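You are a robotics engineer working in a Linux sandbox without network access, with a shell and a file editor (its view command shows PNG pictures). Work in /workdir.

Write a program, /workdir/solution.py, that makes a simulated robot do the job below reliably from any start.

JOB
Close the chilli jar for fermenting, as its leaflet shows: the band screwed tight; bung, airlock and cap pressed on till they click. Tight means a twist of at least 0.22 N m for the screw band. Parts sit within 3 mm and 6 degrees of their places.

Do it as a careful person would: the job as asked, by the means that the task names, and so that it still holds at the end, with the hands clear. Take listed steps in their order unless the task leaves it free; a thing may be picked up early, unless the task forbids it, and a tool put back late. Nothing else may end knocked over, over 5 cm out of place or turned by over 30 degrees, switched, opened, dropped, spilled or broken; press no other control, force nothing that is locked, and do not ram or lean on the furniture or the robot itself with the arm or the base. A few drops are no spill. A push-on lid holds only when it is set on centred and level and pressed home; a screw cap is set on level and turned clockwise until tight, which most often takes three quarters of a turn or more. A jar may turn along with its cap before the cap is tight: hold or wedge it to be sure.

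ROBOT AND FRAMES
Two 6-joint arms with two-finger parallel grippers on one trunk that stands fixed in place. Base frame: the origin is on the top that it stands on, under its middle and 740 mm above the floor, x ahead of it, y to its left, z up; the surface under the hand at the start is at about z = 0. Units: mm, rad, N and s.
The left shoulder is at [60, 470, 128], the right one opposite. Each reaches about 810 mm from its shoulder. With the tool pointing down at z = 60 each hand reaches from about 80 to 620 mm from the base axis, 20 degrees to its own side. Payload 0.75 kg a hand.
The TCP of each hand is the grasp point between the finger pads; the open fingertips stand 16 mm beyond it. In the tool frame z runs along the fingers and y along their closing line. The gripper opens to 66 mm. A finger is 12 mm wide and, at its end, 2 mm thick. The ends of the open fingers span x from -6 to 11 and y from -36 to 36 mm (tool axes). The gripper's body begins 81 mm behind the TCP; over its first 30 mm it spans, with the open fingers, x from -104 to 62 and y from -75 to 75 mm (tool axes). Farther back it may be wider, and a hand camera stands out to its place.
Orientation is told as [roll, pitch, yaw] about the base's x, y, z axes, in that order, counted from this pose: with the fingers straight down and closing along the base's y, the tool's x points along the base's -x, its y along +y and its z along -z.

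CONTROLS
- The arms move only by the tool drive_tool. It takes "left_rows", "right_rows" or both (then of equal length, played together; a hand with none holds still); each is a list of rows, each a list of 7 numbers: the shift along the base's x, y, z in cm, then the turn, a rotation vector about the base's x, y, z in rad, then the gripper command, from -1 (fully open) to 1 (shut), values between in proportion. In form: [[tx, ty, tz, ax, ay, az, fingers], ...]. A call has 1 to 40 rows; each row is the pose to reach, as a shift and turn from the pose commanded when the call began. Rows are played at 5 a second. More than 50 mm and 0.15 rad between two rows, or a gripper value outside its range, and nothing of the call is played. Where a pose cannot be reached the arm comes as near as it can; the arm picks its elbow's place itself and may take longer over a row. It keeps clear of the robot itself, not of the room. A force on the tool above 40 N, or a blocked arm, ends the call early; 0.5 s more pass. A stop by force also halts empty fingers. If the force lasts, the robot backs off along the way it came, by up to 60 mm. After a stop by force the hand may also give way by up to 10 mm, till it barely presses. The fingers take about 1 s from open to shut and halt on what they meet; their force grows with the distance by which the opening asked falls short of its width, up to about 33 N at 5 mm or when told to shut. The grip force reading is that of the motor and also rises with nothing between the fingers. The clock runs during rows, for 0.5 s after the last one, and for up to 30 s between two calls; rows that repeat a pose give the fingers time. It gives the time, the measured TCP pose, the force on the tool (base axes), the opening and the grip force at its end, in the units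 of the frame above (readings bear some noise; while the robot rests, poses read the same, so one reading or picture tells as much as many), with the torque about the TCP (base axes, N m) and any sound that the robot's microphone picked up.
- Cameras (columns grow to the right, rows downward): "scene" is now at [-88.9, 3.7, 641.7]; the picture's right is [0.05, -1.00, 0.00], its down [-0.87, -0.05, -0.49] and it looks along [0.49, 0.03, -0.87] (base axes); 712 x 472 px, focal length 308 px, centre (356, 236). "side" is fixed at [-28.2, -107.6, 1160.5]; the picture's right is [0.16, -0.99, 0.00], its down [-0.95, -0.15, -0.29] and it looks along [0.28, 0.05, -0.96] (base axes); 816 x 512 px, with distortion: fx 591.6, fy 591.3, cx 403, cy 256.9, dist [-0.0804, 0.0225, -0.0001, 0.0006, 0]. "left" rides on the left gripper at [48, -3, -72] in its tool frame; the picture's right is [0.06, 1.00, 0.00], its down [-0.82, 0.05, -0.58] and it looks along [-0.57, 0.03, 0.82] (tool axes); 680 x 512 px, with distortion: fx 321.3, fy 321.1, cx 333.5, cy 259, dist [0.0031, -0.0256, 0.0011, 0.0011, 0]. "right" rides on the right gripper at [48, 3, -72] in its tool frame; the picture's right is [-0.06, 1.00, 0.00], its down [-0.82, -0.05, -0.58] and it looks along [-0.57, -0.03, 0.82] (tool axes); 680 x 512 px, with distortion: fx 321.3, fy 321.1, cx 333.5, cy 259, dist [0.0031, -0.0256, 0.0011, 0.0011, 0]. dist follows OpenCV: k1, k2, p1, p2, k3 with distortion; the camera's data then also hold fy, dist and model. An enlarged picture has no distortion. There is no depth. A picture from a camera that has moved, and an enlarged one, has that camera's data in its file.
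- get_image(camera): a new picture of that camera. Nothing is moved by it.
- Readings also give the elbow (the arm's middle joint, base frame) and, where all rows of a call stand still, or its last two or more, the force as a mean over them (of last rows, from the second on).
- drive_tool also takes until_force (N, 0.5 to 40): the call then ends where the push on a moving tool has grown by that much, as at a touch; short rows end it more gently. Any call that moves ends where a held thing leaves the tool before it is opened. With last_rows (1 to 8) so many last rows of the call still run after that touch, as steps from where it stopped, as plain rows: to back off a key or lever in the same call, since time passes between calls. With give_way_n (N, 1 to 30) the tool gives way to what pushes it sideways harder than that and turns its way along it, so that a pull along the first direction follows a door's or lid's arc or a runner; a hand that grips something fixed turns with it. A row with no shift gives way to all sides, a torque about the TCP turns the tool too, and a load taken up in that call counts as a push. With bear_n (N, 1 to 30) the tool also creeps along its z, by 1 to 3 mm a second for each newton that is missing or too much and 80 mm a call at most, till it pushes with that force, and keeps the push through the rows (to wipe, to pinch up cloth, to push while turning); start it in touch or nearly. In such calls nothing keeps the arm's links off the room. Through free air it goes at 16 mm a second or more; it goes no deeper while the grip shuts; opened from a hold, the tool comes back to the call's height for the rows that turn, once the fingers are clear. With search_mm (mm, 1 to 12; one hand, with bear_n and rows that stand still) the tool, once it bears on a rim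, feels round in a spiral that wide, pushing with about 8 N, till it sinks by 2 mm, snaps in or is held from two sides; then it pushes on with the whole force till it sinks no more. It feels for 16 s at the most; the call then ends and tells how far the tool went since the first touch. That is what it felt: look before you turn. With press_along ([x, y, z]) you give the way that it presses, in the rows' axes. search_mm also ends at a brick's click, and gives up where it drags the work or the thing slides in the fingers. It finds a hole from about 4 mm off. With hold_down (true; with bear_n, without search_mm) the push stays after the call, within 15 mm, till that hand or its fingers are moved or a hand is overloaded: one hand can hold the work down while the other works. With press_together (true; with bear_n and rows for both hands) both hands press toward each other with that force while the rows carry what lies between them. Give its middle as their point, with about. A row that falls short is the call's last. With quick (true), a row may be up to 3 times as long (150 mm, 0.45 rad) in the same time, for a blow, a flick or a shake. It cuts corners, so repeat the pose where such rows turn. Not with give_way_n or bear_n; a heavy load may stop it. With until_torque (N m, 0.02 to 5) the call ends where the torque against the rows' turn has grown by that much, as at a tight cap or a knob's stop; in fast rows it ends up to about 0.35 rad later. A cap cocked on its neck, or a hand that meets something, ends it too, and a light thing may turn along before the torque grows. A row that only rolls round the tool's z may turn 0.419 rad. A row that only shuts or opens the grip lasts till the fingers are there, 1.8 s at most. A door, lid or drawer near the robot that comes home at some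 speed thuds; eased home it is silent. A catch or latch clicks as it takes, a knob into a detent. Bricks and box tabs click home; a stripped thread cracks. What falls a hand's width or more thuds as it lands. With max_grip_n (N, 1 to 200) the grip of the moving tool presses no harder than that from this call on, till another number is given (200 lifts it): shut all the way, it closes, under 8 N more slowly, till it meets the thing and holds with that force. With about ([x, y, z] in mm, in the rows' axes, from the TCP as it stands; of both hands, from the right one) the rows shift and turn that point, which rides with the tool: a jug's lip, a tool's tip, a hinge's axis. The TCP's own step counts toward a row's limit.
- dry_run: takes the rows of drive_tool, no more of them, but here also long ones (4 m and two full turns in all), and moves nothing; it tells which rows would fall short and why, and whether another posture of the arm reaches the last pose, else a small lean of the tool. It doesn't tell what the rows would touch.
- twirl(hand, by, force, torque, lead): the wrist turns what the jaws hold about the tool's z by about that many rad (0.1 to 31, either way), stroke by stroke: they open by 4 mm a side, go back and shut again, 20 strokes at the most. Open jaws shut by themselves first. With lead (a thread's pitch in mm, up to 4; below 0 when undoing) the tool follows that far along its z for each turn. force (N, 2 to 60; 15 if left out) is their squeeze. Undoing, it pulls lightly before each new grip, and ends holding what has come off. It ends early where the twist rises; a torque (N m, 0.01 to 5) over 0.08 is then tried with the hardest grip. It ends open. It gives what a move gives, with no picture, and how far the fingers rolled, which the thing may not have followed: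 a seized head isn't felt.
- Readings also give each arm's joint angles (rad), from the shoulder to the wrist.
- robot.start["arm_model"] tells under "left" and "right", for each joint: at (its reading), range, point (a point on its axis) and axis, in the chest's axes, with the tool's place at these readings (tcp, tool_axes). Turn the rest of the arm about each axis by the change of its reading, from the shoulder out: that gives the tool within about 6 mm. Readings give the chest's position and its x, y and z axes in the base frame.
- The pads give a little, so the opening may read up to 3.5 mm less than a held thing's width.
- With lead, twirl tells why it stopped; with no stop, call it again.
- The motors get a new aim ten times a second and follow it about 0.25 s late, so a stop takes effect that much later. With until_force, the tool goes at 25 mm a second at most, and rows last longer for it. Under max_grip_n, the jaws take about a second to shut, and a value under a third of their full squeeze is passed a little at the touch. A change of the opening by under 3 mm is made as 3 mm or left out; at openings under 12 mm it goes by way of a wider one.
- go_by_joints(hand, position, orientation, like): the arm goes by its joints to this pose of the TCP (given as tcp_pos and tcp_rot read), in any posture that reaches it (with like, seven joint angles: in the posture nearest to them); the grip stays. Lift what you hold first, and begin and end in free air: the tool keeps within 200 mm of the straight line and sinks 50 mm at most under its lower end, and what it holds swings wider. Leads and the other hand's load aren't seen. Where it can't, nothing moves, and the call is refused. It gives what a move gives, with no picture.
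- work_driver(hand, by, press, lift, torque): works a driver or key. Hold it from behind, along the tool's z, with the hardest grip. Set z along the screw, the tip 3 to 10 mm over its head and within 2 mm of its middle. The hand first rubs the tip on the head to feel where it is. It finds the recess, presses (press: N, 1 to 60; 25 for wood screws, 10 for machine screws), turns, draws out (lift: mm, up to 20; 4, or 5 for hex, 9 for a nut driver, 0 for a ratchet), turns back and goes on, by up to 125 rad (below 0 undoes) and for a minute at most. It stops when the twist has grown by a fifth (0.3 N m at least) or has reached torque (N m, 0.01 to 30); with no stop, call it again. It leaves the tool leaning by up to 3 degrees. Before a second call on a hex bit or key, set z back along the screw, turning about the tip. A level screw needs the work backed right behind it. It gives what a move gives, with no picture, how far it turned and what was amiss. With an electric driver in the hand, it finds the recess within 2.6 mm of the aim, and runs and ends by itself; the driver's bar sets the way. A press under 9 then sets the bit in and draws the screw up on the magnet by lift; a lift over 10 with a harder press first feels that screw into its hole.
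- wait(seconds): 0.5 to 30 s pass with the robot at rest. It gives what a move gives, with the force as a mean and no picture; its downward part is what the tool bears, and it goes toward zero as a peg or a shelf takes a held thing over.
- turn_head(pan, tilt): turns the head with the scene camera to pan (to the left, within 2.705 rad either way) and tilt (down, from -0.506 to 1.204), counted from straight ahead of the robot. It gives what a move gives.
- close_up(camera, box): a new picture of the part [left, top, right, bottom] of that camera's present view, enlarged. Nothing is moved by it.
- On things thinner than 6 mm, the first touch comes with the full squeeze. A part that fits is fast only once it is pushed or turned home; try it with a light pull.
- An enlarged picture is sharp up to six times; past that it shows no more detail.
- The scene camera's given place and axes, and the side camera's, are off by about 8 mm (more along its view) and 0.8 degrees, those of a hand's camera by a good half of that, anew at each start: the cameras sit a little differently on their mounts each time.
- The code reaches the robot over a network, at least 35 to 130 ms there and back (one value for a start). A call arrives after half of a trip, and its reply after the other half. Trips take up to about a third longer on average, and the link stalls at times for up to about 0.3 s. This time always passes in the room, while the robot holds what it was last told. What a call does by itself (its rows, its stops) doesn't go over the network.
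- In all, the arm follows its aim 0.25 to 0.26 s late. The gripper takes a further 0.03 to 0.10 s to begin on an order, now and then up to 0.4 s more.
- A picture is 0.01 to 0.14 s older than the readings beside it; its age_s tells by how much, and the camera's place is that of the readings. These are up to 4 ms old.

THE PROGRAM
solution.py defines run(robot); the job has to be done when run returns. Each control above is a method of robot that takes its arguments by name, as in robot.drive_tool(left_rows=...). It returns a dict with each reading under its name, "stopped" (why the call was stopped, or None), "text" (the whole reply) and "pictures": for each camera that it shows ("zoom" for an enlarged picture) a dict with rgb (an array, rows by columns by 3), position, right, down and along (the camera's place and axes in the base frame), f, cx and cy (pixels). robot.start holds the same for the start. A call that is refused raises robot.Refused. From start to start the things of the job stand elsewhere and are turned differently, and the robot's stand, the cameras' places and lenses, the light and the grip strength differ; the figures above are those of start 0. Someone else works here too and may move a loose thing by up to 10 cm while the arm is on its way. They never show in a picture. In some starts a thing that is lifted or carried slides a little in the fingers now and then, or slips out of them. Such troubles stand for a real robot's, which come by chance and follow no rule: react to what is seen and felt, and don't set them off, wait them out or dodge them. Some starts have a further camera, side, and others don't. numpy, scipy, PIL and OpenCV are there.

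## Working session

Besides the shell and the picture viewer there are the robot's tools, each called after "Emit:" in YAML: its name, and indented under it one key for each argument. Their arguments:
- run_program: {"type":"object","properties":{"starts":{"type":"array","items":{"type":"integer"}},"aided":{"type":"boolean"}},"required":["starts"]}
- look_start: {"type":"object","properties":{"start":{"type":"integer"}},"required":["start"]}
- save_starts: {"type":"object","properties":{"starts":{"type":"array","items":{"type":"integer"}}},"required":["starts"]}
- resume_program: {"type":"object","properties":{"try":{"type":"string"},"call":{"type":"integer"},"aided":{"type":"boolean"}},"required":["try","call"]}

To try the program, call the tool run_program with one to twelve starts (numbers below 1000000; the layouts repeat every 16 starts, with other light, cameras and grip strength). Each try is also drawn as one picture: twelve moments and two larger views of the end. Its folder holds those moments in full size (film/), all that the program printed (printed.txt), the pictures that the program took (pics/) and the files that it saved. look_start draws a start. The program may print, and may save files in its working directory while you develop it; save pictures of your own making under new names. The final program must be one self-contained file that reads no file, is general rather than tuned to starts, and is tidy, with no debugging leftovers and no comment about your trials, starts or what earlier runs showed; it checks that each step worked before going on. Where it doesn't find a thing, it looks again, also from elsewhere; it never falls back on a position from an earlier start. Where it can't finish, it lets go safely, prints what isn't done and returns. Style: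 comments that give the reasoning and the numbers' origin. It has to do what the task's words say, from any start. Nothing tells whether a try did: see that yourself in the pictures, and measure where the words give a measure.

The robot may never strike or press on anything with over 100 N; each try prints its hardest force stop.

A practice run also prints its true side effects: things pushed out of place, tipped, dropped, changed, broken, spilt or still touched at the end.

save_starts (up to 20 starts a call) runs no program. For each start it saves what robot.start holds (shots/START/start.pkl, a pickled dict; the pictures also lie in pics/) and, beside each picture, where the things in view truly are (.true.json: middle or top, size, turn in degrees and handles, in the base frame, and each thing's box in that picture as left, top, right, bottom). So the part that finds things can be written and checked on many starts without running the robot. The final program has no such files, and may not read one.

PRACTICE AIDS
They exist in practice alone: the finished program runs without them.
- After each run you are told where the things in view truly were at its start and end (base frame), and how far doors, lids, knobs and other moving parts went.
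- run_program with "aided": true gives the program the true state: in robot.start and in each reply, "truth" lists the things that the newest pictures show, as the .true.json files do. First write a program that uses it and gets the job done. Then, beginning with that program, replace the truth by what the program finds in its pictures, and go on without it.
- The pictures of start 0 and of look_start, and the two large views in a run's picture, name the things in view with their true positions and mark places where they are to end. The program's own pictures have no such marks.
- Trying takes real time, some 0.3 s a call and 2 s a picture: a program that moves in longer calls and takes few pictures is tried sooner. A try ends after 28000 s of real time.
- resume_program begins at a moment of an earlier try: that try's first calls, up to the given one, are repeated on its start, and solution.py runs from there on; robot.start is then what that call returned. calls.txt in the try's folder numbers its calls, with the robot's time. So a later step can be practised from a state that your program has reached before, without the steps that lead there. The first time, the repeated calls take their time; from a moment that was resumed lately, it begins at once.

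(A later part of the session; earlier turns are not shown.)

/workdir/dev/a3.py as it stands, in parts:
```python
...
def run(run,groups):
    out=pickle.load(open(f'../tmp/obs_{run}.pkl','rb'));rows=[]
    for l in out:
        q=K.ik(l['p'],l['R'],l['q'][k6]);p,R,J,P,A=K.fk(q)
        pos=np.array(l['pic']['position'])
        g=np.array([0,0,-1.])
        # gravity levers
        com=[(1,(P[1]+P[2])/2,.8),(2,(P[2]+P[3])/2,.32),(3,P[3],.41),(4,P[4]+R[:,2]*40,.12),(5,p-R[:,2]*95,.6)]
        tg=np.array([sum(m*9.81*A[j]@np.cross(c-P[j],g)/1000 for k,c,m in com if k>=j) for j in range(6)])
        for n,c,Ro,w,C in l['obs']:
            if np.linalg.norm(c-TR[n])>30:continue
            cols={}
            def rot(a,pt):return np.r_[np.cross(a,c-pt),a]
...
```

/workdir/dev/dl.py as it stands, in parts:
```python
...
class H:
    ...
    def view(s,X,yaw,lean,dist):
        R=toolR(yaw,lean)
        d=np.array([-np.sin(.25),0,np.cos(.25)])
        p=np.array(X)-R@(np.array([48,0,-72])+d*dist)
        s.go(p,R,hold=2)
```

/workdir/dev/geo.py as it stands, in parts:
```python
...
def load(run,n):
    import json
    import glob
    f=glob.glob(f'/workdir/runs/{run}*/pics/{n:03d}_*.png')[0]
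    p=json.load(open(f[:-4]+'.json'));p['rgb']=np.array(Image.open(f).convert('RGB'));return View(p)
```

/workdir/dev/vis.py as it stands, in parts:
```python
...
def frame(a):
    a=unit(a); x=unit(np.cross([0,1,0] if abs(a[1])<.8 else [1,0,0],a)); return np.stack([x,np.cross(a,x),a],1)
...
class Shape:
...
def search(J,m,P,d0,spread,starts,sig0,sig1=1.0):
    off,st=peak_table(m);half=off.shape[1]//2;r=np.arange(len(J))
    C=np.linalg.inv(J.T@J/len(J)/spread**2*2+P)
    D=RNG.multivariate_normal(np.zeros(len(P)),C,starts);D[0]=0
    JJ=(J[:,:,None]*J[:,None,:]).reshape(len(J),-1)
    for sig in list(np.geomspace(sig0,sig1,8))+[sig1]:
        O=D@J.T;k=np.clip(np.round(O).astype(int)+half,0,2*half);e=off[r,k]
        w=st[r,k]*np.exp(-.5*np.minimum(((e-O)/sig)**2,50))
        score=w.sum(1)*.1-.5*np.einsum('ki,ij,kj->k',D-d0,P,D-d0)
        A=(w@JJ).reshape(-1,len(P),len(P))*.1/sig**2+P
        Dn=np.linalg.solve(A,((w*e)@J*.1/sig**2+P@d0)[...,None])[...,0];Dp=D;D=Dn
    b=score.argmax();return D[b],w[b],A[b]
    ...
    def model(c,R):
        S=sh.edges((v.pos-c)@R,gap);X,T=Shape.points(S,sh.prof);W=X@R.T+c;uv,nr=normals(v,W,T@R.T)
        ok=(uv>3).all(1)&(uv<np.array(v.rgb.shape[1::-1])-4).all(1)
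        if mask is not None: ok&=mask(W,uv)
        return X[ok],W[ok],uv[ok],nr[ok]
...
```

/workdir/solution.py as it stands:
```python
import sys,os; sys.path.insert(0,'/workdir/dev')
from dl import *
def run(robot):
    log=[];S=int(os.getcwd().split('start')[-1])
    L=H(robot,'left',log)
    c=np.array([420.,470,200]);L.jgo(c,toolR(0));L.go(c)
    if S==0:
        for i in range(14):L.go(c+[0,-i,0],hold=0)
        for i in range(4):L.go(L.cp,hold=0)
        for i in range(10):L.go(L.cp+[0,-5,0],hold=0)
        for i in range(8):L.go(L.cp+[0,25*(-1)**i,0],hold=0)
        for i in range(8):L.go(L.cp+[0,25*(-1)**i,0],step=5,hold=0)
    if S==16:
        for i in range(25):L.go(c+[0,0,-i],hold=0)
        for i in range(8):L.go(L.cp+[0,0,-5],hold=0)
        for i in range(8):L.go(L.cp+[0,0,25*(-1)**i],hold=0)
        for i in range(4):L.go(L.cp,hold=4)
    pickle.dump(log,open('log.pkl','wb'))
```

```bash
mkdir -p /workdir/src; cd /workdir/src
cat > a_geom.py <<'E'
"""Close the chilli jar for fermenting, in the order of its leaflet.

Lengths are in mm, angles in rad, forces in N. A pose is a 4 x 4 matrix in the base frame.
"""
import itertools
from collections import namedtuple

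import cv2
import numpy as np
from numpy.linalg import inv, norm
from scipy.spatial.transform import Rotation

X, Y, Z = np.eye(3)
DOWNWARD = np.diag([-1.0, 1.0, -1.0])  # the tool's axes at roll = pitch = yaw = 0


class Trouble(Exception):
    """A step did not come out as it should."""


# ---------------------------------------------------------------- poses

def unit(v):
    return np.asarray(v, float) / (norm(v, axis=-1, keepdims=True) + 1e-12)


def rot(vector):
    return Rotation.from_rotvec(vector).as_matrix()


def rotvec(matrix):
    return Rotation.from_matrix(matrix).as_rotvec()


def pose(axes=np.eye(3), origin=np.zeros(3)):
    T = np.zeros(np.broadcast_shapes(np.shape(axes)[:-2], np.shape(origin)[:-1]) + (4, 4))
    T[..., :3, :3], T[..., :3, 3], T[..., 3, 3] = axes, origin, 1
    return T


def shifted(T, shift):
    return pose(T[..., :3, :3], T[..., :3, 3] + shift)


def turned(T, vector, pivot):
    R = rot(vector)
    return pose(R, pivot - R @ pivot) @ T


def apply(T, points):
    return points @ np.swapaxes(T[..., :3, :3], -1, -2) + T[..., None, :3, 3]


def swing(a, b):
    """The rotation vector of the shortest turn from direction a to direction b."""
    axis = np.cross(a, b)
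    return unit(axis) * np.arctan2(norm(axis), a @ b)


def angle(a, b):
    return np.arctan2(norm(np.cross(a, b)), a @ b)


def spin(axis, angles):
    return rot(np.multiply.outer(angles, axis))


# ---------------------------------------------------------------- the arm's kinematics

class Chain:
    """Waist, shoulder, elbow and a three-joint wrist, with the sizes that the robot reports."""

    JOINTS = [0, 1, 3, 4, 5, 6]  # the third of the seven reported joints does not move

    def __init__(self, model, chest):
        points = np.array(model['point']) + chest
        upper, waist = points[3] - points[1], model['at'][0]
        self.shoulder = points[1]
        self.lengths = norm([upper, points[5] - points[3], model['tcp'] + chest - points[5]], axis=1)
        self.crook = np.arctan2(upper @ [np.cos(waist), -np.sin(waist), 0], upper[2]) - model['at'][1]
        self.limits = np.array(model['range'])[self.JOINTS]

    def links(self, q, flaws=np.zeros(15)):
        """Elbow, wrist and tool pose. flaws: joint zeros (6), sag (4), stand (3), link lengths (2)."""
        q = np.asarray(q, float) + flaws[:6]
        slope, twist, bend = q[..., 1] + q[..., 2], q[..., 3], q[..., 4]
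        # A joint sags with its load's lever: the tool's height derived by that joint, in metres.
        a, b, c = self.lengths / 1000
        forearm = b * np.sin(slope) + c * (np.sin(slope) * np.cos(bend) + np.cos(slope) * np.sin(bend) * np.cos(twist))
        q[..., 1:5] += flaws[6:10] * np.stack([
            a * np.sin(q[..., 1] + self.crook) + forearm, forearm,
            -c * np.sin(slope) * np.sin(bend) * np.sin(twist),
            c * (np.cos(slope) * np.sin(bend) + np.sin(slope) * np.cos(bend) * np.cos(twist))], -1)
        a, b, c = self.lengths + np.r_[flaws[13:15], 0]
        waist = spin(-Z, q[..., 0])
        elbow = self.shoulder + flaws[10:13] + a * (waist @ spin(Y, q[..., 1] + self.crook))[..., 2]
        R = waist @ spin(Y, q[..., 1] + q[..., 2])
        wrist = elbow + b * R[..., 2]
        R = R @ spin(-Z, q[..., 3]) @ spin(Y, q[..., 4]) @ spin(-Z, q[..., 5])
        return elbow, wrist, pose(R, wrist + c * R[..., 2])

    def tool(self, q, flaws=np.zeros(15)):
        return self.links(q, flaws)[2]

    def solve(self, T):
        """Joint angles with the elbow up and the wrist bent down. Out of reach, the arm is stretched."""
        a, b, c = self.lengths
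        w = T[..., :3, 3] - c * T[..., :3, 2] - self.shoulder
        waist = -np.arctan2(w[..., 1], w[..., 0])
        bend = np.arccos(np.clip((norm(w, axis=-1) ** 2 - a * a - b * b) / (2 * a * b), -1, 1))
        upper = np.arctan2(norm(w[..., :2], axis=-1), w[..., 2]) - np.arctan2(b * np.sin(bend), a + b * np.cos(bend))
        R = spin(-Y, upper + bend) @ spin(Z, waist) @ T[..., :3, :3]
        return np.stack([waist, upper - self.crook, bend + self.crook, -np.arctan2(R[..., 1, 2], R[..., 0, 2]),
                         np.arccos(np.clip(R[..., 2, 2], -1, 1)), -np.arctan2(R[..., 2, 1], -R[..., 2, 0])], -1)

    def spare(self, q):
        """How far the joints are from their stops, from the stretched arm and from the straight wrist."""
        low = np.maximum(self.limits[:, 0], [-9, -9, self.crook + 0.2, -1.9, 0.25, -9])
        high = np.minimum(self.limits[:, 1], [9, 9, 9, 1.9, 9, 9])
        return np.minimum(q - low, high - q).min(-1)


E
cat > c_vision.py <<'E'
# ---------------------------------------------------------------- seeing a part's edges

class View:
    """An undistorted picture, with the best known pose of its camera."""

    def __init__(self, picture, camera, stance):
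        self.camera, self.stance = camera, stance  # stance: the joint angles, or the head camera's pose
        self.f = picture['f']
        self.centre = np.array([picture['cx'], picture['cy']]) - 0.5  # cx, cy count from a pixel's corner
        self.rgb = picture['rgb']
        if picture.get('dist') is not None:
            ideal = np.array([[self.f, 0, self.centre[0]], [0, self.f, self.centre[1]], [0, 0, 1]])
            real = ideal.copy()
            real[1, 1] = picture.get('fy', self.f)
            self.rgb = cv2.undistort(self.rgb, real, np.array(picture['dist'], float), None, ideal)
        self.size = np.array(self.rgb.shape[1::-1])
        self.image = cv2.GaussianBlur(self.rgb.astype(np.float32), (0, 0), 0.7)
        self.pose = camera_pose(picture)
        self.blocked = np.zeros(self.rgb.shape[:2], np.uint8)  # pixels that the fingers cover
        self.solids = []  # (shape, pose) of the parts that may stand in the way
        self.fields = {}

    @property
    def eye(self):
        return self.pose[:3, 3]

    def project(self, points):
        local = (points - self.eye) @ self.pose[:3, :3]
        return self.centre + self.f * local[..., :2] / np.maximum(local[..., 2:], 1)

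    def ray(self, pixels):
        plane = (pixels - self.centre) / self.f
        return np.concatenate([plane, np.ones_like(plane[..., :1])], -1) @ self.pose[:3, :3].T

    def on_level(self, pixels, height):
        ray = self.ray(pixels)
        return self.eye + ray * (height - self.eye[2]) / np.minimum(ray[..., 2:], -1e-3)

    def scale(self, point):
        """Pixels per mm at this point."""
        return self.f / max((point - self.eye) @ self.pose[:3, 2], 1)

    def shows(self, points, other_than=None):
        pixels = self.project(points)
        seen = ((pixels > 4) & (pixels < self.size - 5)).all(-1)
        column, row = np.clip(np.round(pixels), 0, self.size - 1).astype(int).T
        seen &= self.blocked[row, column] == 0
        for shape, T in self.solids:
            if shape is not other_than and seen.any():
                back = inv(T)
                seen[seen] = ~shape.hides(apply(back, points[seen]), apply(back, self.eye[None])[0])
        return seen

    def contrast(self, pixels, normals, half):
        """The colour step across each edge sample, at offsets of -half .. half pixels."""
        line = pixels[:, None] + np.arange(-half - 1, half + 2)[:, None] * normals[:, None]
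        strip = 0
        for side in (-2, 0, 2):
            at = (line + side * normals[:, None, ::-1] * [1, -1]).astype(np.float32)
            strip = strip + cv2.remap(self.image, at[..., 0], at[..., 1], cv2.INTER_LINEAR,
                                      borderMode=cv2.BORDER_REPLICATE)
        return norm(strip[:, 2:] - strip[:, :-2], axis=-1) / 3

    def field(self, blur):
        """Edge directions as (cos 2a, sin 2a), faded where the step is under some 8 grey levels."""
        if blur not in self.fields:
            smooth = cv2.GaussianBlur(self.image, (0, 0), blur)
            gx, gy = cv2.Sobel(smooth, -1, 1, 0) / 4, cv2.Sobel(smooth, -1, 0, 1) / 4
            power = (gx * gx + gy * gy).sum(-1) + (12 / blur) ** 2
            self.fields[blur] = np.stack([(gx * gx - gy * gy).sum(-1), 2 * (gx * gy).sum(-1)]) / power
        return self.fields[blur]


def camera_pose(picture):
    axes = np.stack([picture['right'], picture['down'], picture['along']], 1)
    return pose(Rotation.from_matrix(axes).as_matrix(), np.array(picture['position'], float))


def outline(view, shape, T):
    """The shape's visible edge samples at pose T: own coordinates, pixels and normals in the picture."""
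    points, tangents = shape.edges(apply(inv(T), view.eye[None])[0])
    seen = view.shows(apply(T, points), shape)
    points, tangents = points[seen], tangents[seen]
    pixels = view.project(apply(T, points))
    along = unit(view.project(apply(T, points + 0.01 * tangents)) - pixels)
    return points, pixels, along[:, ::-1] * [-1, 1]


def slide(view, shape, T, reach):
    """Slide the outline over the picture by up to reach mm; return its best match and the pose there."""
    _, pixels, normals = outline(view, shape, T)
    if len(pixels) < 20:
        return -1.0, T
    scale = view.scale(T[:3, 3])
    n = int(reach * scale) + 1
    field = np.pad(view.field(max(1.5, round(scale / 2))), ((0, 0), (n, n), (n, n)))
    every = len(pixels) // 150 + 1
    match = 0
    for (x, y), (a, b) in zip(np.round(pixels[::every]).astype(int), normals[::every].astype(np.float32)):
        window = field[:, y:y + 2 * n + 1, x:x + 2 * n + 1]
        match = match + window[0] * (a * a - b * b) + window[1] * (2 * a * b)
    y, x = np.unravel_index(match.argmax(), match.shape)
    middle = apply(T, shape.middle[None])[0]
    there = view.eye + view.ray(view.project(middle) + [x - n, y - n]) * view.f / view.scale(middle)
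    return match.max() / len(pixels[::every]), shifted(T, there - middle)


def snap(slopes, contrast, stiffness, pull, spread, tries):
    """Find the small motion that lays the most edge samples on edges of the picture.

    slopes: pixels per unit of motion for each sample. The prior pulls toward the motion `pull`.
    Rings that lie close together are easily mistaken for each other, so many first guesses
    are annealed side by side and the best is kept.
    """
    before, at, after = contrast[:, :-2], contrast[:, 1:-1], contrast[:, 2:]
    half = at.shape[1] // 2
    index, sample = np.arange(at.shape[1]), np.arange(len(at))
    peak = (at > before) & (at >= after) & (at > 5)  # 5 grey levels is above the cameras' grain
    offset = index - half + 0.5 * (before - after) / np.minimum(before - 2 * at + after, -1e-6)
    strength = np.where(peak, at / (at + 15), 0)
    below = np.maximum.accumulate(np.where(peak, index, -999), 1)
    above = np.minimum.accumulate(np.where(peak, index, 999)[:, ::-1], 1)[:, ::-1]
    nearest = np.clip(np.where(index - below <= above - index, below, above), 0, 2 * half)
    strength = strength[sample[:, None], nearest]
    offset = np.where(strength > 0, offset[sample[:, None], nearest], 0)

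    n = len(stiffness)
    scatter = np.linalg.cholesky(inv(2 * slopes.T @ slopes / len(slopes) / spread ** 2 + stiffness))
    motion = np.random.default_rng(0).standard_normal((tries, n)) @ scatter.T
    motion[0] = 0
    squares = (slopes[:, :, None] * slopes[:, None, :]).reshape(len(slopes), -1)
    for sigma in [*np.geomspace(max(0.3 * spread, 1.5), 1, 8), 1]:
        shift = motion @ slopes.T
        k = np.clip(np.round(shift).astype(int) + half, 0, 2 * half)
        weight = strength[sample, k] * np.exp(-0.5 * np.minimum(((offset[sample, k] - shift) / sigma) ** 2, 50))
        # Neighbouring samples err alike, so ten of them count as one.
        gain = 0.1 / sigma ** 2
        score = 0.1 * weight.sum(1) - 0.5 * np.einsum('ki,ij,kj->k', motion - pull, stiffness, motion - pull)
        normal = gain * (weight @ squares).reshape(-1, n, n) + stiffness
        motion = np.linalg.solve(normal, (gain * (weight * offset[sample, k]) @ slopes + stiffness @ pull)[..., None])
        motion = motion[..., 0]
    best = score.argmax()
    return motion[best], weight[best].mean(), normal[best]


Fit = namedtuple('Fit', 'pose support sureness share')
NO_FIT = Fit(None, 0.0, None, 0.0)


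def fit(view, shape, guess, sigma):
    """Fit the shape's edges, from a guess that is within some 4 mm in the picture.

    sigma is the guess's doubt: along the shape's x, y, z, then about its x, y (and z, if that shows).
    The Fit holds the pose, the mean edge strength under the outline (0 .. 1), the information
    matrix of the pose in the same terms as sigma, and the share of the outline that is in view.
    """
    n, T = len(sigma), guess
    stiffness = np.diag(1 / np.square(sigma))
    scale = view.scale(apply(T, shape.middle[None])[0])
    for spread, tries in ((max(2 * scale, 2), 120), (max(0.7 * scale, 1), 50), (1, 1)):
        points, pixels, normals = outline(view, shape, T)
        if len(points) < 20:
            return NO_FIT
        motions = [points + 0.01 * e for e in (X, Y, Z)] + [points + 0.01 * np.cross(e / 100, points) for e in (X, Y, Z)]
        slopes = np.stack([((view.project(apply(T, p)) - pixels) * normals).sum(1) for p in motions], 1)
        slopes = (slopes * [100, 100, 100, 1e4, 1e4, 1e4])[:, :n]
        back = inv(T) @ guess
        pull = np.r_[back[:3, 3], rotvec(back[:3, :3])][:n]
        motion, support, sureness = snap(slopes, view.contrast(pixels, normals, int(3 * spread) + 5),
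                                         stiffness, pull, spread, tries)
        T = T @ pose(rot(np.r_[motion[3:], 0][:3]), motion[:3])
    return Fit(T, support, sureness, len(points) / len(shape.edges(apply(inv(T), view.eye[None])[0])[0]))


E
cat > b_shapes.py <<'E'
# ---------------------------------------------------------------- the shapes

class Lathe:
    """A solid of revolution about its z, from its section: (radius, height) corners, outer wall rising."""

    def __init__(self, section, clear=False):
        self.section, self.clear = np.array(section, float), clear
        self.radius, self.height = self.section.max(0)
        self.middle = Z * self.height / 2
        self.span = np.hypot(2 * self.radius, self.height)
        # The section at 0.1 mm a cell, pared by one cell so that an edge does not hide itself.
        solid = np.zeros((int(self.height * 10) + 22, int(self.radius * 10) + 12), np.uint8)
        cv2.fillPoly(solid, [np.round((self.section + [0, 1]) * 10).astype(np.int32)], 1)
        self.solid = cv2.erode(solid, np.ones((3, 3), np.uint8))
        self.gap = self.span / 45
        rings = [(r, z, a) for r, z in self.section if r > 0
                 for a in np.linspace(0, 2 * np.pi, max(8, int(2 * np.pi * r / self.gap)), endpoint=False)]
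        r, z, a = np.array(rings).T
        self.rings = np.stack([r * np.cos(a), r * np.sin(a), z], 1), np.stack([-np.sin(a), np.cos(a), 0 * a], 1)

    def hides(self, points, eye):
        """Which of these points lie behind the solid, as seen from the eye (all in its own frame)."""
        hidden = np.zeros(len(points), bool)
        if self.clear:
            return hidden
        way = unit(eye - points)
        nearest = ((self.middle - points) * way).sum(1)
        near = norm(points + np.maximum(nearest, 0)[:, None] * way - self.middle, axis=1) < self.span / 2
        steps = np.r_[np.arange(0.3, 3, 0.3), np.arange(3, self.span, 0.8)]
        steps = np.maximum(nearest[near] - self.span / 2, 0)[:, None] + steps
        path = points[near, None] + steps[..., None] * way[near, None]
        r = np.clip(np.hypot(path[..., 0], path[..., 1]) * 10 + 0.5, 0, self.solid.shape[1] - 1).astype(int)
        z = np.clip(path[..., 2] * 10 + 10.5, 0, self.solid.shape[0] - 1).astype(int)
        hidden[near] = self.solid[z, r].any(1)
        return hidden

    def edges(self, eye):
        """Points and tangents on the rings at the section's corners and on the walls' silhouettes."""
        points, tangents = [self.rings[0]], [self.rings[1]]
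        for (r, z), (dr, dz) in zip(self.section, np.roll(self.section, -1, 0) - self.section):
            if r > 0 and (abs(dz) if self.clear else dz) > 1.5:
                grazing = (r + dr * (eye[2] - z) / dz) / (np.hypot(eye[0], eye[1]) + 1e-9)
                for side in (-1, 1) if abs(grazing) < 1 else ():
                    a = np.arctan2(eye[1], eye[0]) + side * np.arccos(grazing)
                    out = np.array([np.cos(a), np.sin(a), 0])
                    n = max(1, int(np.hypot(dr, dz) / self.gap))
                    points.append(r * out + z * Z + np.outer((np.arange(n) + 0.5) / n, dr * out + dz * Z))
                    tangents.append(np.tile(unit(dr * out + dz * Z), (n, 1)))
        points, tangents = np.vstack(points), np.vstack(tangents)
        seen = ~self.hides(points, eye)
        return points[seen], tangents[seen]


TIP = np.array([2.6, 0, 16])  # the middle between the fingertips, in the tool frame


def finger_section(width, back):
    """Corners of the +y finger, back mm behind its tip: inner -x, inner +x, outer +x, outer -x.

    The fingers are wedges; their slopes are measured in the hand cameras' pictures.
    """
    flare = min(back, 66)
    inner, outer = width / 2 - 0.1 + 0.098 * flare, width / 2 + 0.5 + 0.31 * flare
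    return np.array([[-2.6 - 0.36 * flare, inner, 16 - back], [7.8 + 0.31 * flare, inner, 16 - back],
                     [7.8 + 0.24 * flare, outer, 16 - back], [-2.6 - 0.3 * flare, outer, 16 - back]])


class Fingers:
    """The edges of both fingers that the hand's own camera sees, in the tool frame."""

    middle = TIP

    def __init__(self, width):
        self.width = width

    def edges(self, eye):
        tip, root = finger_section(self.width, 0), finger_section(self.width, 36)
        points, tangents = [], []
        for a, b, n in ((tip[0], root[0], 60), (tip[1], root[1], 40), (tip[2], root[2], 50), (tip[0], tip[1], 24)):
            for mirror in ([1, 1, 1], [1, -1, 1]):
                points.append((a + np.outer((np.arange(n) + 0.5) / n, b - a)) * mirror)
                tangents.append(np.tile(unit(b - a) * mirror, (n, 1)))
        return np.vstack(points), np.vstack(tangents)

    def cover(self, view, tool):
        """Mark the fingers, and 1 mm around them, as blocked in the view."""
        rim = [[-1, -0.5, 1], [1, -0.5, 1], [1, 1.5, 1], [-1, 1.5, 1]]
        corners = np.vstack([finger_section(self.width, back) + rim for back in (0, 66)])
        for mirror in ([1, 1, 1], [1, -1, 1]):
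            pixels = np.clip(view.project(apply(tool, corners * mirror)), -2e4, 2e4)
            cv2.fillConvexPoly(view.blocked, cv2.convexHull(pixels.astype(np.int32)), 1)


SHAPES = {
    'jar': Lathe([(0, 3), (38, 3), (38, 76.4), (35, 83), (26, 90.7), (26, 104), (22.3, 104), (22.3, 105.7), (21.5, 106.5), (20, 106.5),
                  (20, 93), (0, 93), (0, 77), (33, 77), (34.6, 75.4), (34.6, 6), (0, 6)], clear=True),
    'weight': Lathe([(0, 0), (16.5, 0), (18.5, 2), (18.5, 8), (16.5, 10), (7, 10), (7, 20.5), (5.5, 22), (0, 22)]),
    'seal': Lathe([(23.1, 0), (25.5, 0), (26, .5), (26, 3.5), (25.5, 4), (23.1, 4), (22.6, 3.5), (22.6, .5)]),
    'insert': Lathe([(7.9, 0), (18.5, 0), (19.5, 1), (19.5, 5), (26, 5), (26, 8.3), (13, 8.3), (13, 17), (7.9, 17)]),
    'band': Lathe([(28.05, 0), (30.2, 0), (30.2, 18.8), (29, 20), (20.25, 20), (20.25, 17), (28.05, 17)]),
    'bung': Lathe([(4.8, 0), (6.7, 0), (7.7, 1), (7.7, 8), (11.5, 8), (11.5, 17), (10.5, 18), (6, 18), (4.8, 16.8)]),
    'airlock': Lathe([(0, 0), (3, 0), (4.5, 1.5), (4.5, 16), (15, 16), (16, 17), (16, 66), (13, 66), (13, 20), (0, 20)], clear=True),
    'float': Lathe([(0, 0), (10, 0), (10, 35), (9, 36), (0, 36)]),
    'cap': Lathe([(0, 0), (19.5, 0), (19.5, 11.6), (18.3, 12.8), (0, 12.8)]),
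}


E
cat > d_survey.py <<'E'
# ---------------------------------------------------------------- self-calibration

class Survey:
    """Where the hands and cameras truly are, worked out from everything that they have seen.

    The readings are some mm and degrees off, but smoothly and repeatably so. Each upright part
    is a landmark of known height, and all sightings of all landmarks are adjusted together.
    """

    # Doubt before any sighting. A camera's mount: shift, then turn, as the robot's data give them.
    HAND_MOUNT, HEAD_MOUNT = [2.5] * 3 + [0.008] * 3, [8] * 3 + [0.014] * 3
    ARM = [0.03] * 6 + [0.03, 0.04, 0.06, 0.06] + [2] * 3 + [1.5] * 2

    def __init__(self, chains, mounts):
        self.chains, self.mounts = chains, mounts
        self.doubt = {'scene': self.HEAD_MOUNT, **{side: self.HAND_MOUNT + self.ARM for side in chains}}
        self.flaws = {camera: np.zeros(len(doubt)) for camera, doubt in self.doubt.items()}
        self.sightings = {camera: [] for camera in self.doubt}
        self.fingers = {side: [] for side in chains}
        self.marks, self.levels = [], []

    def tool(self, side, q):
        return self.chains[side].tool(q, self.flaws[side][6:])

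    def joints(self, side, T):
        """The joint readings at which the tool truly has the pose T."""
        chain = self.chains[side]
        q = chain.solve(T)
        for _ in range(4):
            q = chain.solve(T @ inv(self.tool(side, q)) @ chain.tool(q))
        return q

    def camera(self, camera, stance, flaws=None):
        flaws = self.flaws[camera] if flaws is None else flaws
        if camera != 'scene':
            stance = self.chains[camera].tool(stance, flaws[6:]) @ self.mounts[camera]
        return stance @ pose(rot(flaws[3:6]), flaws[:3])

    def new_mark(self, origin, level):
        self.marks.append(np.array(origin, float))
        self.levels.append(level)
        return len(self.marks) - 1

    def add(self, view, mark, found):
        """Note a sighting; its doubt is widened by what the shapes and the arm's model leave out."""
        seen = inv(view.pose) @ found.pose
        sight = seen[:3, 3] @ seen[:3, :3]
        doubt = inv(found.sureness) + np.diag([0.2 ** 2 + (0.001 * norm(sight)) ** 2] * 3 + [0.008 ** 2] * 2)
        doubt[:3, :3] += np.outer(sight, sight) * 0.006 ** 2
        self.sightings[view.camera].append((view.stance, mark, seen, inv(np.linalg.cholesky(doubt))))

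    def add_fingers(self, view, found):
        doubt = inv(found.sureness) + np.diag([0.25 ** 2] * 3 + [0.008 ** 2] * 3)
        self.fingers[view.camera].append((inv(view.pose) @ found.pose, inv(np.linalg.cholesky(doubt))))

    def misfits(self, camera, flaws, marks):
        """Each sighting's misfit in units of its doubt, padded to six numbers."""
        rows = []
        if self.sightings[camera]:
            stance, mark, seen, whiten = map(np.array, zip(*self.sightings[camera]))
            T = self.camera(camera, stance, flaws) @ seen
            off = np.einsum('nij,ni->nj', T[:, :3, :3], marks[mark] - T[:, :3, 3])
            off = np.c_[off, -T[:, 2, 1], T[:, 2, 0]]
            rows.append(np.c_[np.einsum('nij,nj->ni', whiten, off), np.zeros(len(off))])
        for seen, whiten in self.fingers.get(camera, []):
            off = inv(self.mounts[camera] @ pose(rot(flaws[3:6]), flaws[:3]) @ seen)
            rows.append([whiten @ np.r_[off[:3, 3], rotvec(off[:3, :3])]])
        return np.vstack(rows) if rows else np.zeros((0, 6))

    def adjust(self, rounds=3):
        """Gauss-Newton steps; a sighting that disagrees with the rest loses its weight."""
        ends = np.cumsum([0] + [len(doubt) for doubt in self.doubt.values()])
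        # A landmark is free in x and y, and stands within 0.3 mm of its level.
        stiffness = np.concatenate([*self.doubt.values(), np.tile([300, 300, 0.3], len(self.marks))]) ** -2.0
        for _ in range(rounds):
            marks = np.array(self.marks).reshape(-1, 3)
            off = np.concatenate([*self.flaws.values(), np.outer(marks[:, 2] - self.levels, Z).ravel()])
            normal, push = np.diag(stiffness), -stiffness * off
            for first, (camera, flaws) in zip(ends, self.flaws.items()):
                misfit = self.misfits(camera, flaws, marks)
                if not len(misfit):
                    continue
                slopes = np.zeros(misfit.shape + off.shape)
                for k, step in enumerate(np.eye(len(flaws)) * 1e-5):
                    slopes[..., first + k] = (self.misfits(camera, flaws + step, marks) - misfit) / 1e-5
                mark = np.array([sighting[1] for sighting in self.sightings[camera]], int)
                for k, step in enumerate((X, Y, Z)):
                    change = self.misfits(camera, flaws, marks + step) - misfit
                    slopes[np.arange(len(mark)), :, ends[-1] + 3 * mark + k] = change[:len(mark)]
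                weight = 1 / np.sqrt(1 + (misfit ** 2).sum(1) / 12)
                slopes = (slopes * weight[:, None, None]).reshape(-1, len(off))
                normal += slopes.T @ slopes
                push -= slopes.T @ (misfit * weight[:, None]).ravel()
            step = np.linalg.solve(normal, push)
            for first, flaws in zip(ends, self.flaws.values()):
                flaws += step[first:first + len(flaws)]
            self.marks = list(marks + step[ends[-1]:].reshape(-1, 3))


E
cat > /workdir/build.py <<'E'
import glob,sys
src=''.join(open(f).read() for f in sorted(glob.glob('/workdir/src/[a-z]_*.py')))
open('/workdir/dev/main.py','w').write(src.rstrip()+'\n')
if len(sys.argv)>1:
    if sys.argv[1]=='final':open('/workdir/solution.py','w').write(src.rstrip()+'\n')
    else:open('/workdir/solution.py','w').write(src+open('/workdir/dev/hooks.py').read()+'\n'+open('/workdir/dev/'+sys.argv[1]).read())
E
cd /workdir; python3 build.py; cd dev; cat > t1.py <<'E'
from main import *
import pickle,time
np.set_printoptions(precision=2,suppress=True,linewidth=200)
st=pickle.load(open('../shots/0/start.pkl','rb'))
ch={s:Chain(st['arm_model'][s],np.array(st['chest position'])) for s in('left','right')}
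def reading(r,s):return pose(Rotation.from_euler('xyz',r[s+'_tcp_rot']).as_matrix()@DOWNWARD,np.array(r[s+'_tcp_pos']))
for s in ch:
    q=ch[s].solve(reading(st,s));print(q.round(4)*1000,st[s+'_joint angles'],np.abs(ch[s].tool(q)-reading(st,s)).max())
mounts={s:inv(reading(st,s))@camera_pose(st['pictures'][s]) for s in ch}
TR={'screw band':[383,362,0],'stoneware weight':[338,231,0],'airlock cap':[203,41,0],'airlock float':[292,-2,0],'lid insert':[382,151,0],'rubber seal':[140,297,16]}
for run in('005_start0','005_start16'):
    sv=Survey(ch,mounts);M={n:sv.new_mark(np.array(p)+[5,-7,0],p[2]) for n,p in TR.items()}
    out=pickle.load(open(f'../tmp/obs_{run}.pkl','rb'))
    for i,l in enumerate(out):
        q=ch['left'].solve(camera_pose(l['pic'])@inv(mounts['left']))
        if i<2:print(q*1000,l['q'])
        v=View(l['pic'],'left',q) if 'rgb' in l['pic'] else None
        if v is None:print(l['pic'].keys());break
        C0=v.pose.copy();v.pose=sv.camera('left',q);t=time.time();res=[]
        for n,c,Ro,w,C in l['obs']:
            if np.linalg.norm(c-TR[n])>30:continue
            sh=SHAPES[n.split()[1]];G=pose(origin=sv.marks[M[n]]);m,G=slide(v,sh,G,35 if i<1 else 8);f=fit(v,sh,G,[8,8,8,.06,.06])
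            res.append(f'{n.split()[1]} {m:.2f} {f.support:.2f} {f.pose[:3,3]-sv.marks[M[n]]}');sv.add(v,M[n],f)
        t1=time.time();sv.adjust(4);print(i,round(t1-t,2),round(time.time()-t1,2),*res[:3])
    print(sv.flaws['left'][:3],sv.flaws['left'][3:16]*1000,sv.flaws['left'][16:]);print((np.array(sv.marks)-list(TR.values())).T)
    print(np.sort((sv.misfits('left',sv.flaws['left'],np.array(sv.marks))**2).sum(1)).round(1))
E
python3 t1.py 2>&1 | head -60
```

```text
[ 139.4   59.5 1436.2    0.9 1667.   139.4] [0.14, 0.059, 0.0, 1.436, 0.002, 1.669, 0.14] 5.684341886080802e-14
[   4.1 -331.4 1589.1    0.1 1902.8    4.1] [-0.005, -0.332, 0.0, 1.59, 0.0, 1.904, -0.005] 1.7053025658242404e-13
[ 493.71  170.56 1832.19    2.1  1169.35  494.93] [0.49 0.17 0.   1.83 0.   1.17 0.49]
dict_keys(['position', 'right', 'down', 'along', 'f', 'cx', 'cy', 'fy', 'dist', 'model', 'age_s'])
[0. 0. 0.] [0. 0. 0. 0. 0. 0. 0. 0. 0. 0. 0. 0. 0.] [0. 0. 0. 0. 0.]
[[ 5.  5.  5.  5.  5.  5.]
 [-7. -7. -7. -7. -7. -7.]
 [ 0.  0.  0.  0.  0.  0.]]
[]
[ 494.08  166.46 1833.21    1.59 1168.48  492.7 ] [0.49 0.16 0.   1.84 0.   1.17 0.49]
dict_keys(['position', 'right', 'down', 'along', 'f', 'cx', 'cy', 'fy', 'dist', 'model', 'age_s'])
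[0. 0. 0.] [0. 0. 0. 0. 0. 0. 0. 0. 0. 0. 0. 0. 0.] [0. 0. 0. 0. 0.]
[[ 5.  5.  5.  5.  5.  5.]
 [-7. -7. -7. -7. -7. -7.]
 [ 0.  0.  0.  0.  0.  0.]]
[]
```

```bash
cd /workdir; python3 - <<'E'
import re
p='src/a_geom.py';s=open(p).read()
s=s.replace("upper, waist = points[3] - points[1], model['at'][0]","upper, outward = points[3] - points[1], unit((points[5] - points[1]) * [1, 1, 0])")
s=s.replace("upper @ [np.cos(waist), -np.sin(waist), 0], upper[2]","upper @ outward, upper[2]")
open(p,'w').write(s)
p='dev/t1.py';s=open(p).read()
s=s.replace("    for i,l in enumerate(out):\n","    import glob;from PIL import Image;fs=sorted(glob.glob(f'../runs/{run}/pics/*_left.png'))[1:];print(len(fs),len(out))\n    for i,l in enumerate(out):\n        l['pic']['rgb']=np.array(Image.open(fs[i]).convert('RGB'))\n")
s=s.replace("        if i<2:print(q*1000,l['q'])\n","").replace("print(i,round","i%3 or print(i,round")
open(p,'w').write(s)
E
python3 build.py; cd dev; python3 t1.py 2>&1 | tail -n +3 | head -60
```

```text
43 43
0 0.15 0.01 band 0.83 0.54 [-2.59  4.08 -2.34] weight 0.72 0.53 [-1.39  2.23 -2.47] insert 0.85 0.72 [-0.04  3.12 -3.76]
3 0.12 0.01 band 0.80 0.53 [ 0.07  0.48 -0.66] weight 0.73 0.52 [-0.08  0.45  1.02] insert 0.83 0.70 [ 0.22 -0.54 -0.89]
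6 0.12 0.02 band 0.83 0.55 [-0.   -0.18 -0.5 ] weight 0.73 0.52 [-0.07  0.01  1.21] insert 0.85 0.69 [ 0.22 -0.7  -0.47]
9 0.12 0.02 band 0.79 0.53 [-0.01  0.46 -1.01] weight 0.76 0.51 [-0.01  0.25  1.14] insert 0.86 0.71 [ 0.42 -1.   -0.92]
12 0.13 0.02 band 0.82 0.51 [-1.19  0.41 -0.85] weight 0.79 0.55 [-0.55  0.41  1.04] insert 0.83 0.66 [-0.7  -0.52 -0.8 ]
15 0.12 0.02 band 0.80 0.56 [ 0.3   0.26 -1.19] weight 0.73 0.55 [-0.24  0.24  0.65] insert 0.83 0.71 [ 0.16 -0.42 -0.77]
18 0.12 0.02 band 0.86 0.62 [ 0.77 -0.86 -1.34] weight 0.82 0.70 [-0.74 -0.99 -0.15] insert 0.88 0.67 [ 0.29 -2.09 -0.07]
21 0.13 0.02 band 0.87 0.58 [0.3  0.14 0.31] weight 0.77 0.64 [-0.12  2.04  1.21] insert 0.85 0.70 [ 0.03  0.53 -0.25]
24 0.12 0.02 band 0.92 0.56 [ 0.26  0.87 -1.93] weight 0.81 0.56 [-0.06  0.31  0.5 ] insert 0.76 0.61 [-0.06 -0.03 -0.56]
27 0.11 0.03 band 0.94 0.65 [ 2.    4.3  -3.84] seal 0.55 0.54 [-7.3   5.27  6.95]
30 0.09 0.03 cap 0.46 0.61 [-13.71   6.28   2.44] float 0.41 0.66 [-13.7    4.83  -3.95] insert 0.75 0.64 [ 0.23  1.92 -0.29]
33 0.06 0.03 band 0.87 0.61 [0.02 0.24 0.15]
36 0.06 0.03 band 0.85 0.61 [-0.03  0.22 -0.06]
39 0.06 0.03 band 0.86 0.61 [0.02 0.22 0.19]
42 0.05 0.03 band 0.86 0.63 [0.05 0.16 0.33]
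[ 2.56  0.24 -0.42] [ -2.31  -2.34  -0.45   0.    -6.51   5.42  22.9   21.94 -31.3   12.45  -4.11  -0.43  -1.05] [ 0.    0.   -0.02  2.13  1.06]
[[-4.21 -5.82 -7.7  -8.03 -6.34 -7.83]
 [-3.29 -4.33 -3.6  -4.48 -4.22 -1.44]
 [-0.32  0.49  0.06 -0.01 -0.33  0.09]]
[ 0.1  0.1  0.1  0.2  0.2  0.2  0.2  0.2  0.3  0.3  0.3  0.3  0.3  0.3  0.4  0.4  0.4  0.4  0.4  0.4  0.5  0.5  0.5  0.5  0.5  0.5  0.5  0.5  0.5  0.5  0.6  0.6  0.6  0.6  0.6  0.6  0.6  0.7  0.7
  0.7  0.7  0.7  0.7  0.7  0.7  0.7  0.7  0.7  0.8  0.8  0.8  0.9  0.9  1.   1.   1.   1.   1.   1.   1.   1.1  1.1  1.2  1.2  1.2  1.2  1.2  1.2  1.2  1.2  1.3  1.3  1.3  1.3  1.3  1.3  1.4  1.4
  1.5  1.5  1.5  1.5  1.6  1.6  1.6  1.7  1.7  1.7  1.7  1.8  1.8  1.8  1.8  1.9  2.1  2.1  2.2  2.3  2.3  2.4  2.7  2.9  3.1  3.9  3.9  4.   4.5  4.6  6.4  7.4 26. ]
43 43
0 0.11 0.02 band 0.80 0.56 [-3.53  5.3   0.18] weight 0.70 0.53 [-2.64  3.27  1.68] insert 0.88 0.73 [-1.27  3.81  0.94]
3 0.11 0.02 band 0.80 0.57 [ 0.26  0.42 -0.49] weight 0.75 0.55 [0.04 0.39 1.35] insert 0.85 0.72 [ 0.39 -0.75 -0.87]
6 0.12 0.02 band 0.80 0.57 [ 0.06  0.43 -0.33] weight 0.72 0.55 [-0.14  0.66  1.1 ] insert 0.88 0.73 [ 0.16 -0.18 -0.77]
9 0.12 0.02 band 0.77 0.55 [ 0.22  0.51 -0.69] weight 0.72 0.54 [0.07 0.51 1.01] insert 0.86 0.72 [ 0.49 -0.49 -1.02]
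12 0.12 0.02 band 0.83 0.55 [-0.24  1.43 -1.36] weight 0.73 0.55 [ 0.75  1.44 -0.4 ] insert 0.84 0.69 [ 0.83  0.69 -2.35]
15 0.12 0.02 band 0.86 0.62 [ 0.62  0.14 -0.84] weight 0.75 0.57 [-0.07  0.23  1.07] insert 0.85 0.72 [ 0.23 -0.33 -0.21]
18 0.11 0.02 band 0.85 0.69 [ 0.77  0.22 -0.04] weight 0.86 0.73 [-0.11  0.15  0.47] insert 0.87 0.67 [ 0.47 -0.01  0.82]
21 0.12 0.02 band 0.87 0.63 [ 0.73 -0.24 -1.84] weight 0.77 0.64 [-0.04  2.15 -0.32] insert 0.85 0.72 [-0.09  0.39 -1.87]
24 0.13 0.03 band 0.94 0.59 [ 0.32  0.54 -1.38] weight 0.78 0.56 [0.06 0.05 0.83] insert 0.77 0.64 [ 0.15 -0.47 -0.49]
27 0.11 0.03 band 0.94 0.64 [ 1.48  3.83 -3.69] seal 0.59 0.48 [-7.09  3.77  5.28]
30 0.09 0.02 cap 0.56 0.60 [-12.33   4.58   2.  ] float 0.71 0.67 [-11.59   3.51  -4.12] insert 0.76 0.65 [-0.68  1.96  0.82]
33 0.07 0.03 band 0.87 0.64 [-0.    0.31 -0.04]
36 0.06 0.03 band 0.87 0.64 [ 0.14  0.29 -0.38]
39 0.05 0.03 band 0.86 0.64 [ 0.25  0.09 -0.03]
42 0.05 0.03 band 0.88 0.65 [0.09 0.05 0.14]
[-0.79 -0.87  3.4 ] [ -5.74   5.73   6.81   0.    -2.92   1.81  22.77  21.71 -26.83   4.69   8.15  -3.79  -7.1 ] [0.   0.   0.54 2.02 1.28]
[[-3.16 -4.76 -6.57 -6.7  -5.18 -7.07]
 [-3.86 -5.01 -4.47 -5.39 -5.03 -1.95]
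 [-0.18  0.5   0.05 -0.05 -0.37  0.04]]
[ 0.1  0.2  0.2  0.2  0.2  0.2  0.2  0.2  0.3  0.3  0.3  0.3  0.3  0.3  0.3  0.4  0.4  0.4  0.4  0.4  0.5  0.5  0.5  0.5  0.5  0.5  0.5  0.5  0.5  0.5  0.5  0.5  0.5  0.6  0.6  0.6  0.6  0.6  0.6
  0.6  0.6  0.7  0.7  0.7  0.7  0.7  0.7  0.7  0.7  0.8  0.8  0.8  0.8  0.8  0.8  0.9  0.9  0.9  0.9  0.9  0.9  0.9  1.   1.   1.   1.1  1.1  1.1  1.1  1.1  1.1  1.1  1.1  1.1  1.2  1.2  1.2  1.3
  1.3  1.3  1.3  1.4  1.4  1.5  1.6  1.6  1.7  1.9  1.9  2.   2.   2.   2.1  2.1  2.1  2.2  2.2  2.2  2.2  2.3  2.3  2.4  2.4  2.5  2.8  3.2  3.8  4.   4.7  5.1  7.7 14.2]
```

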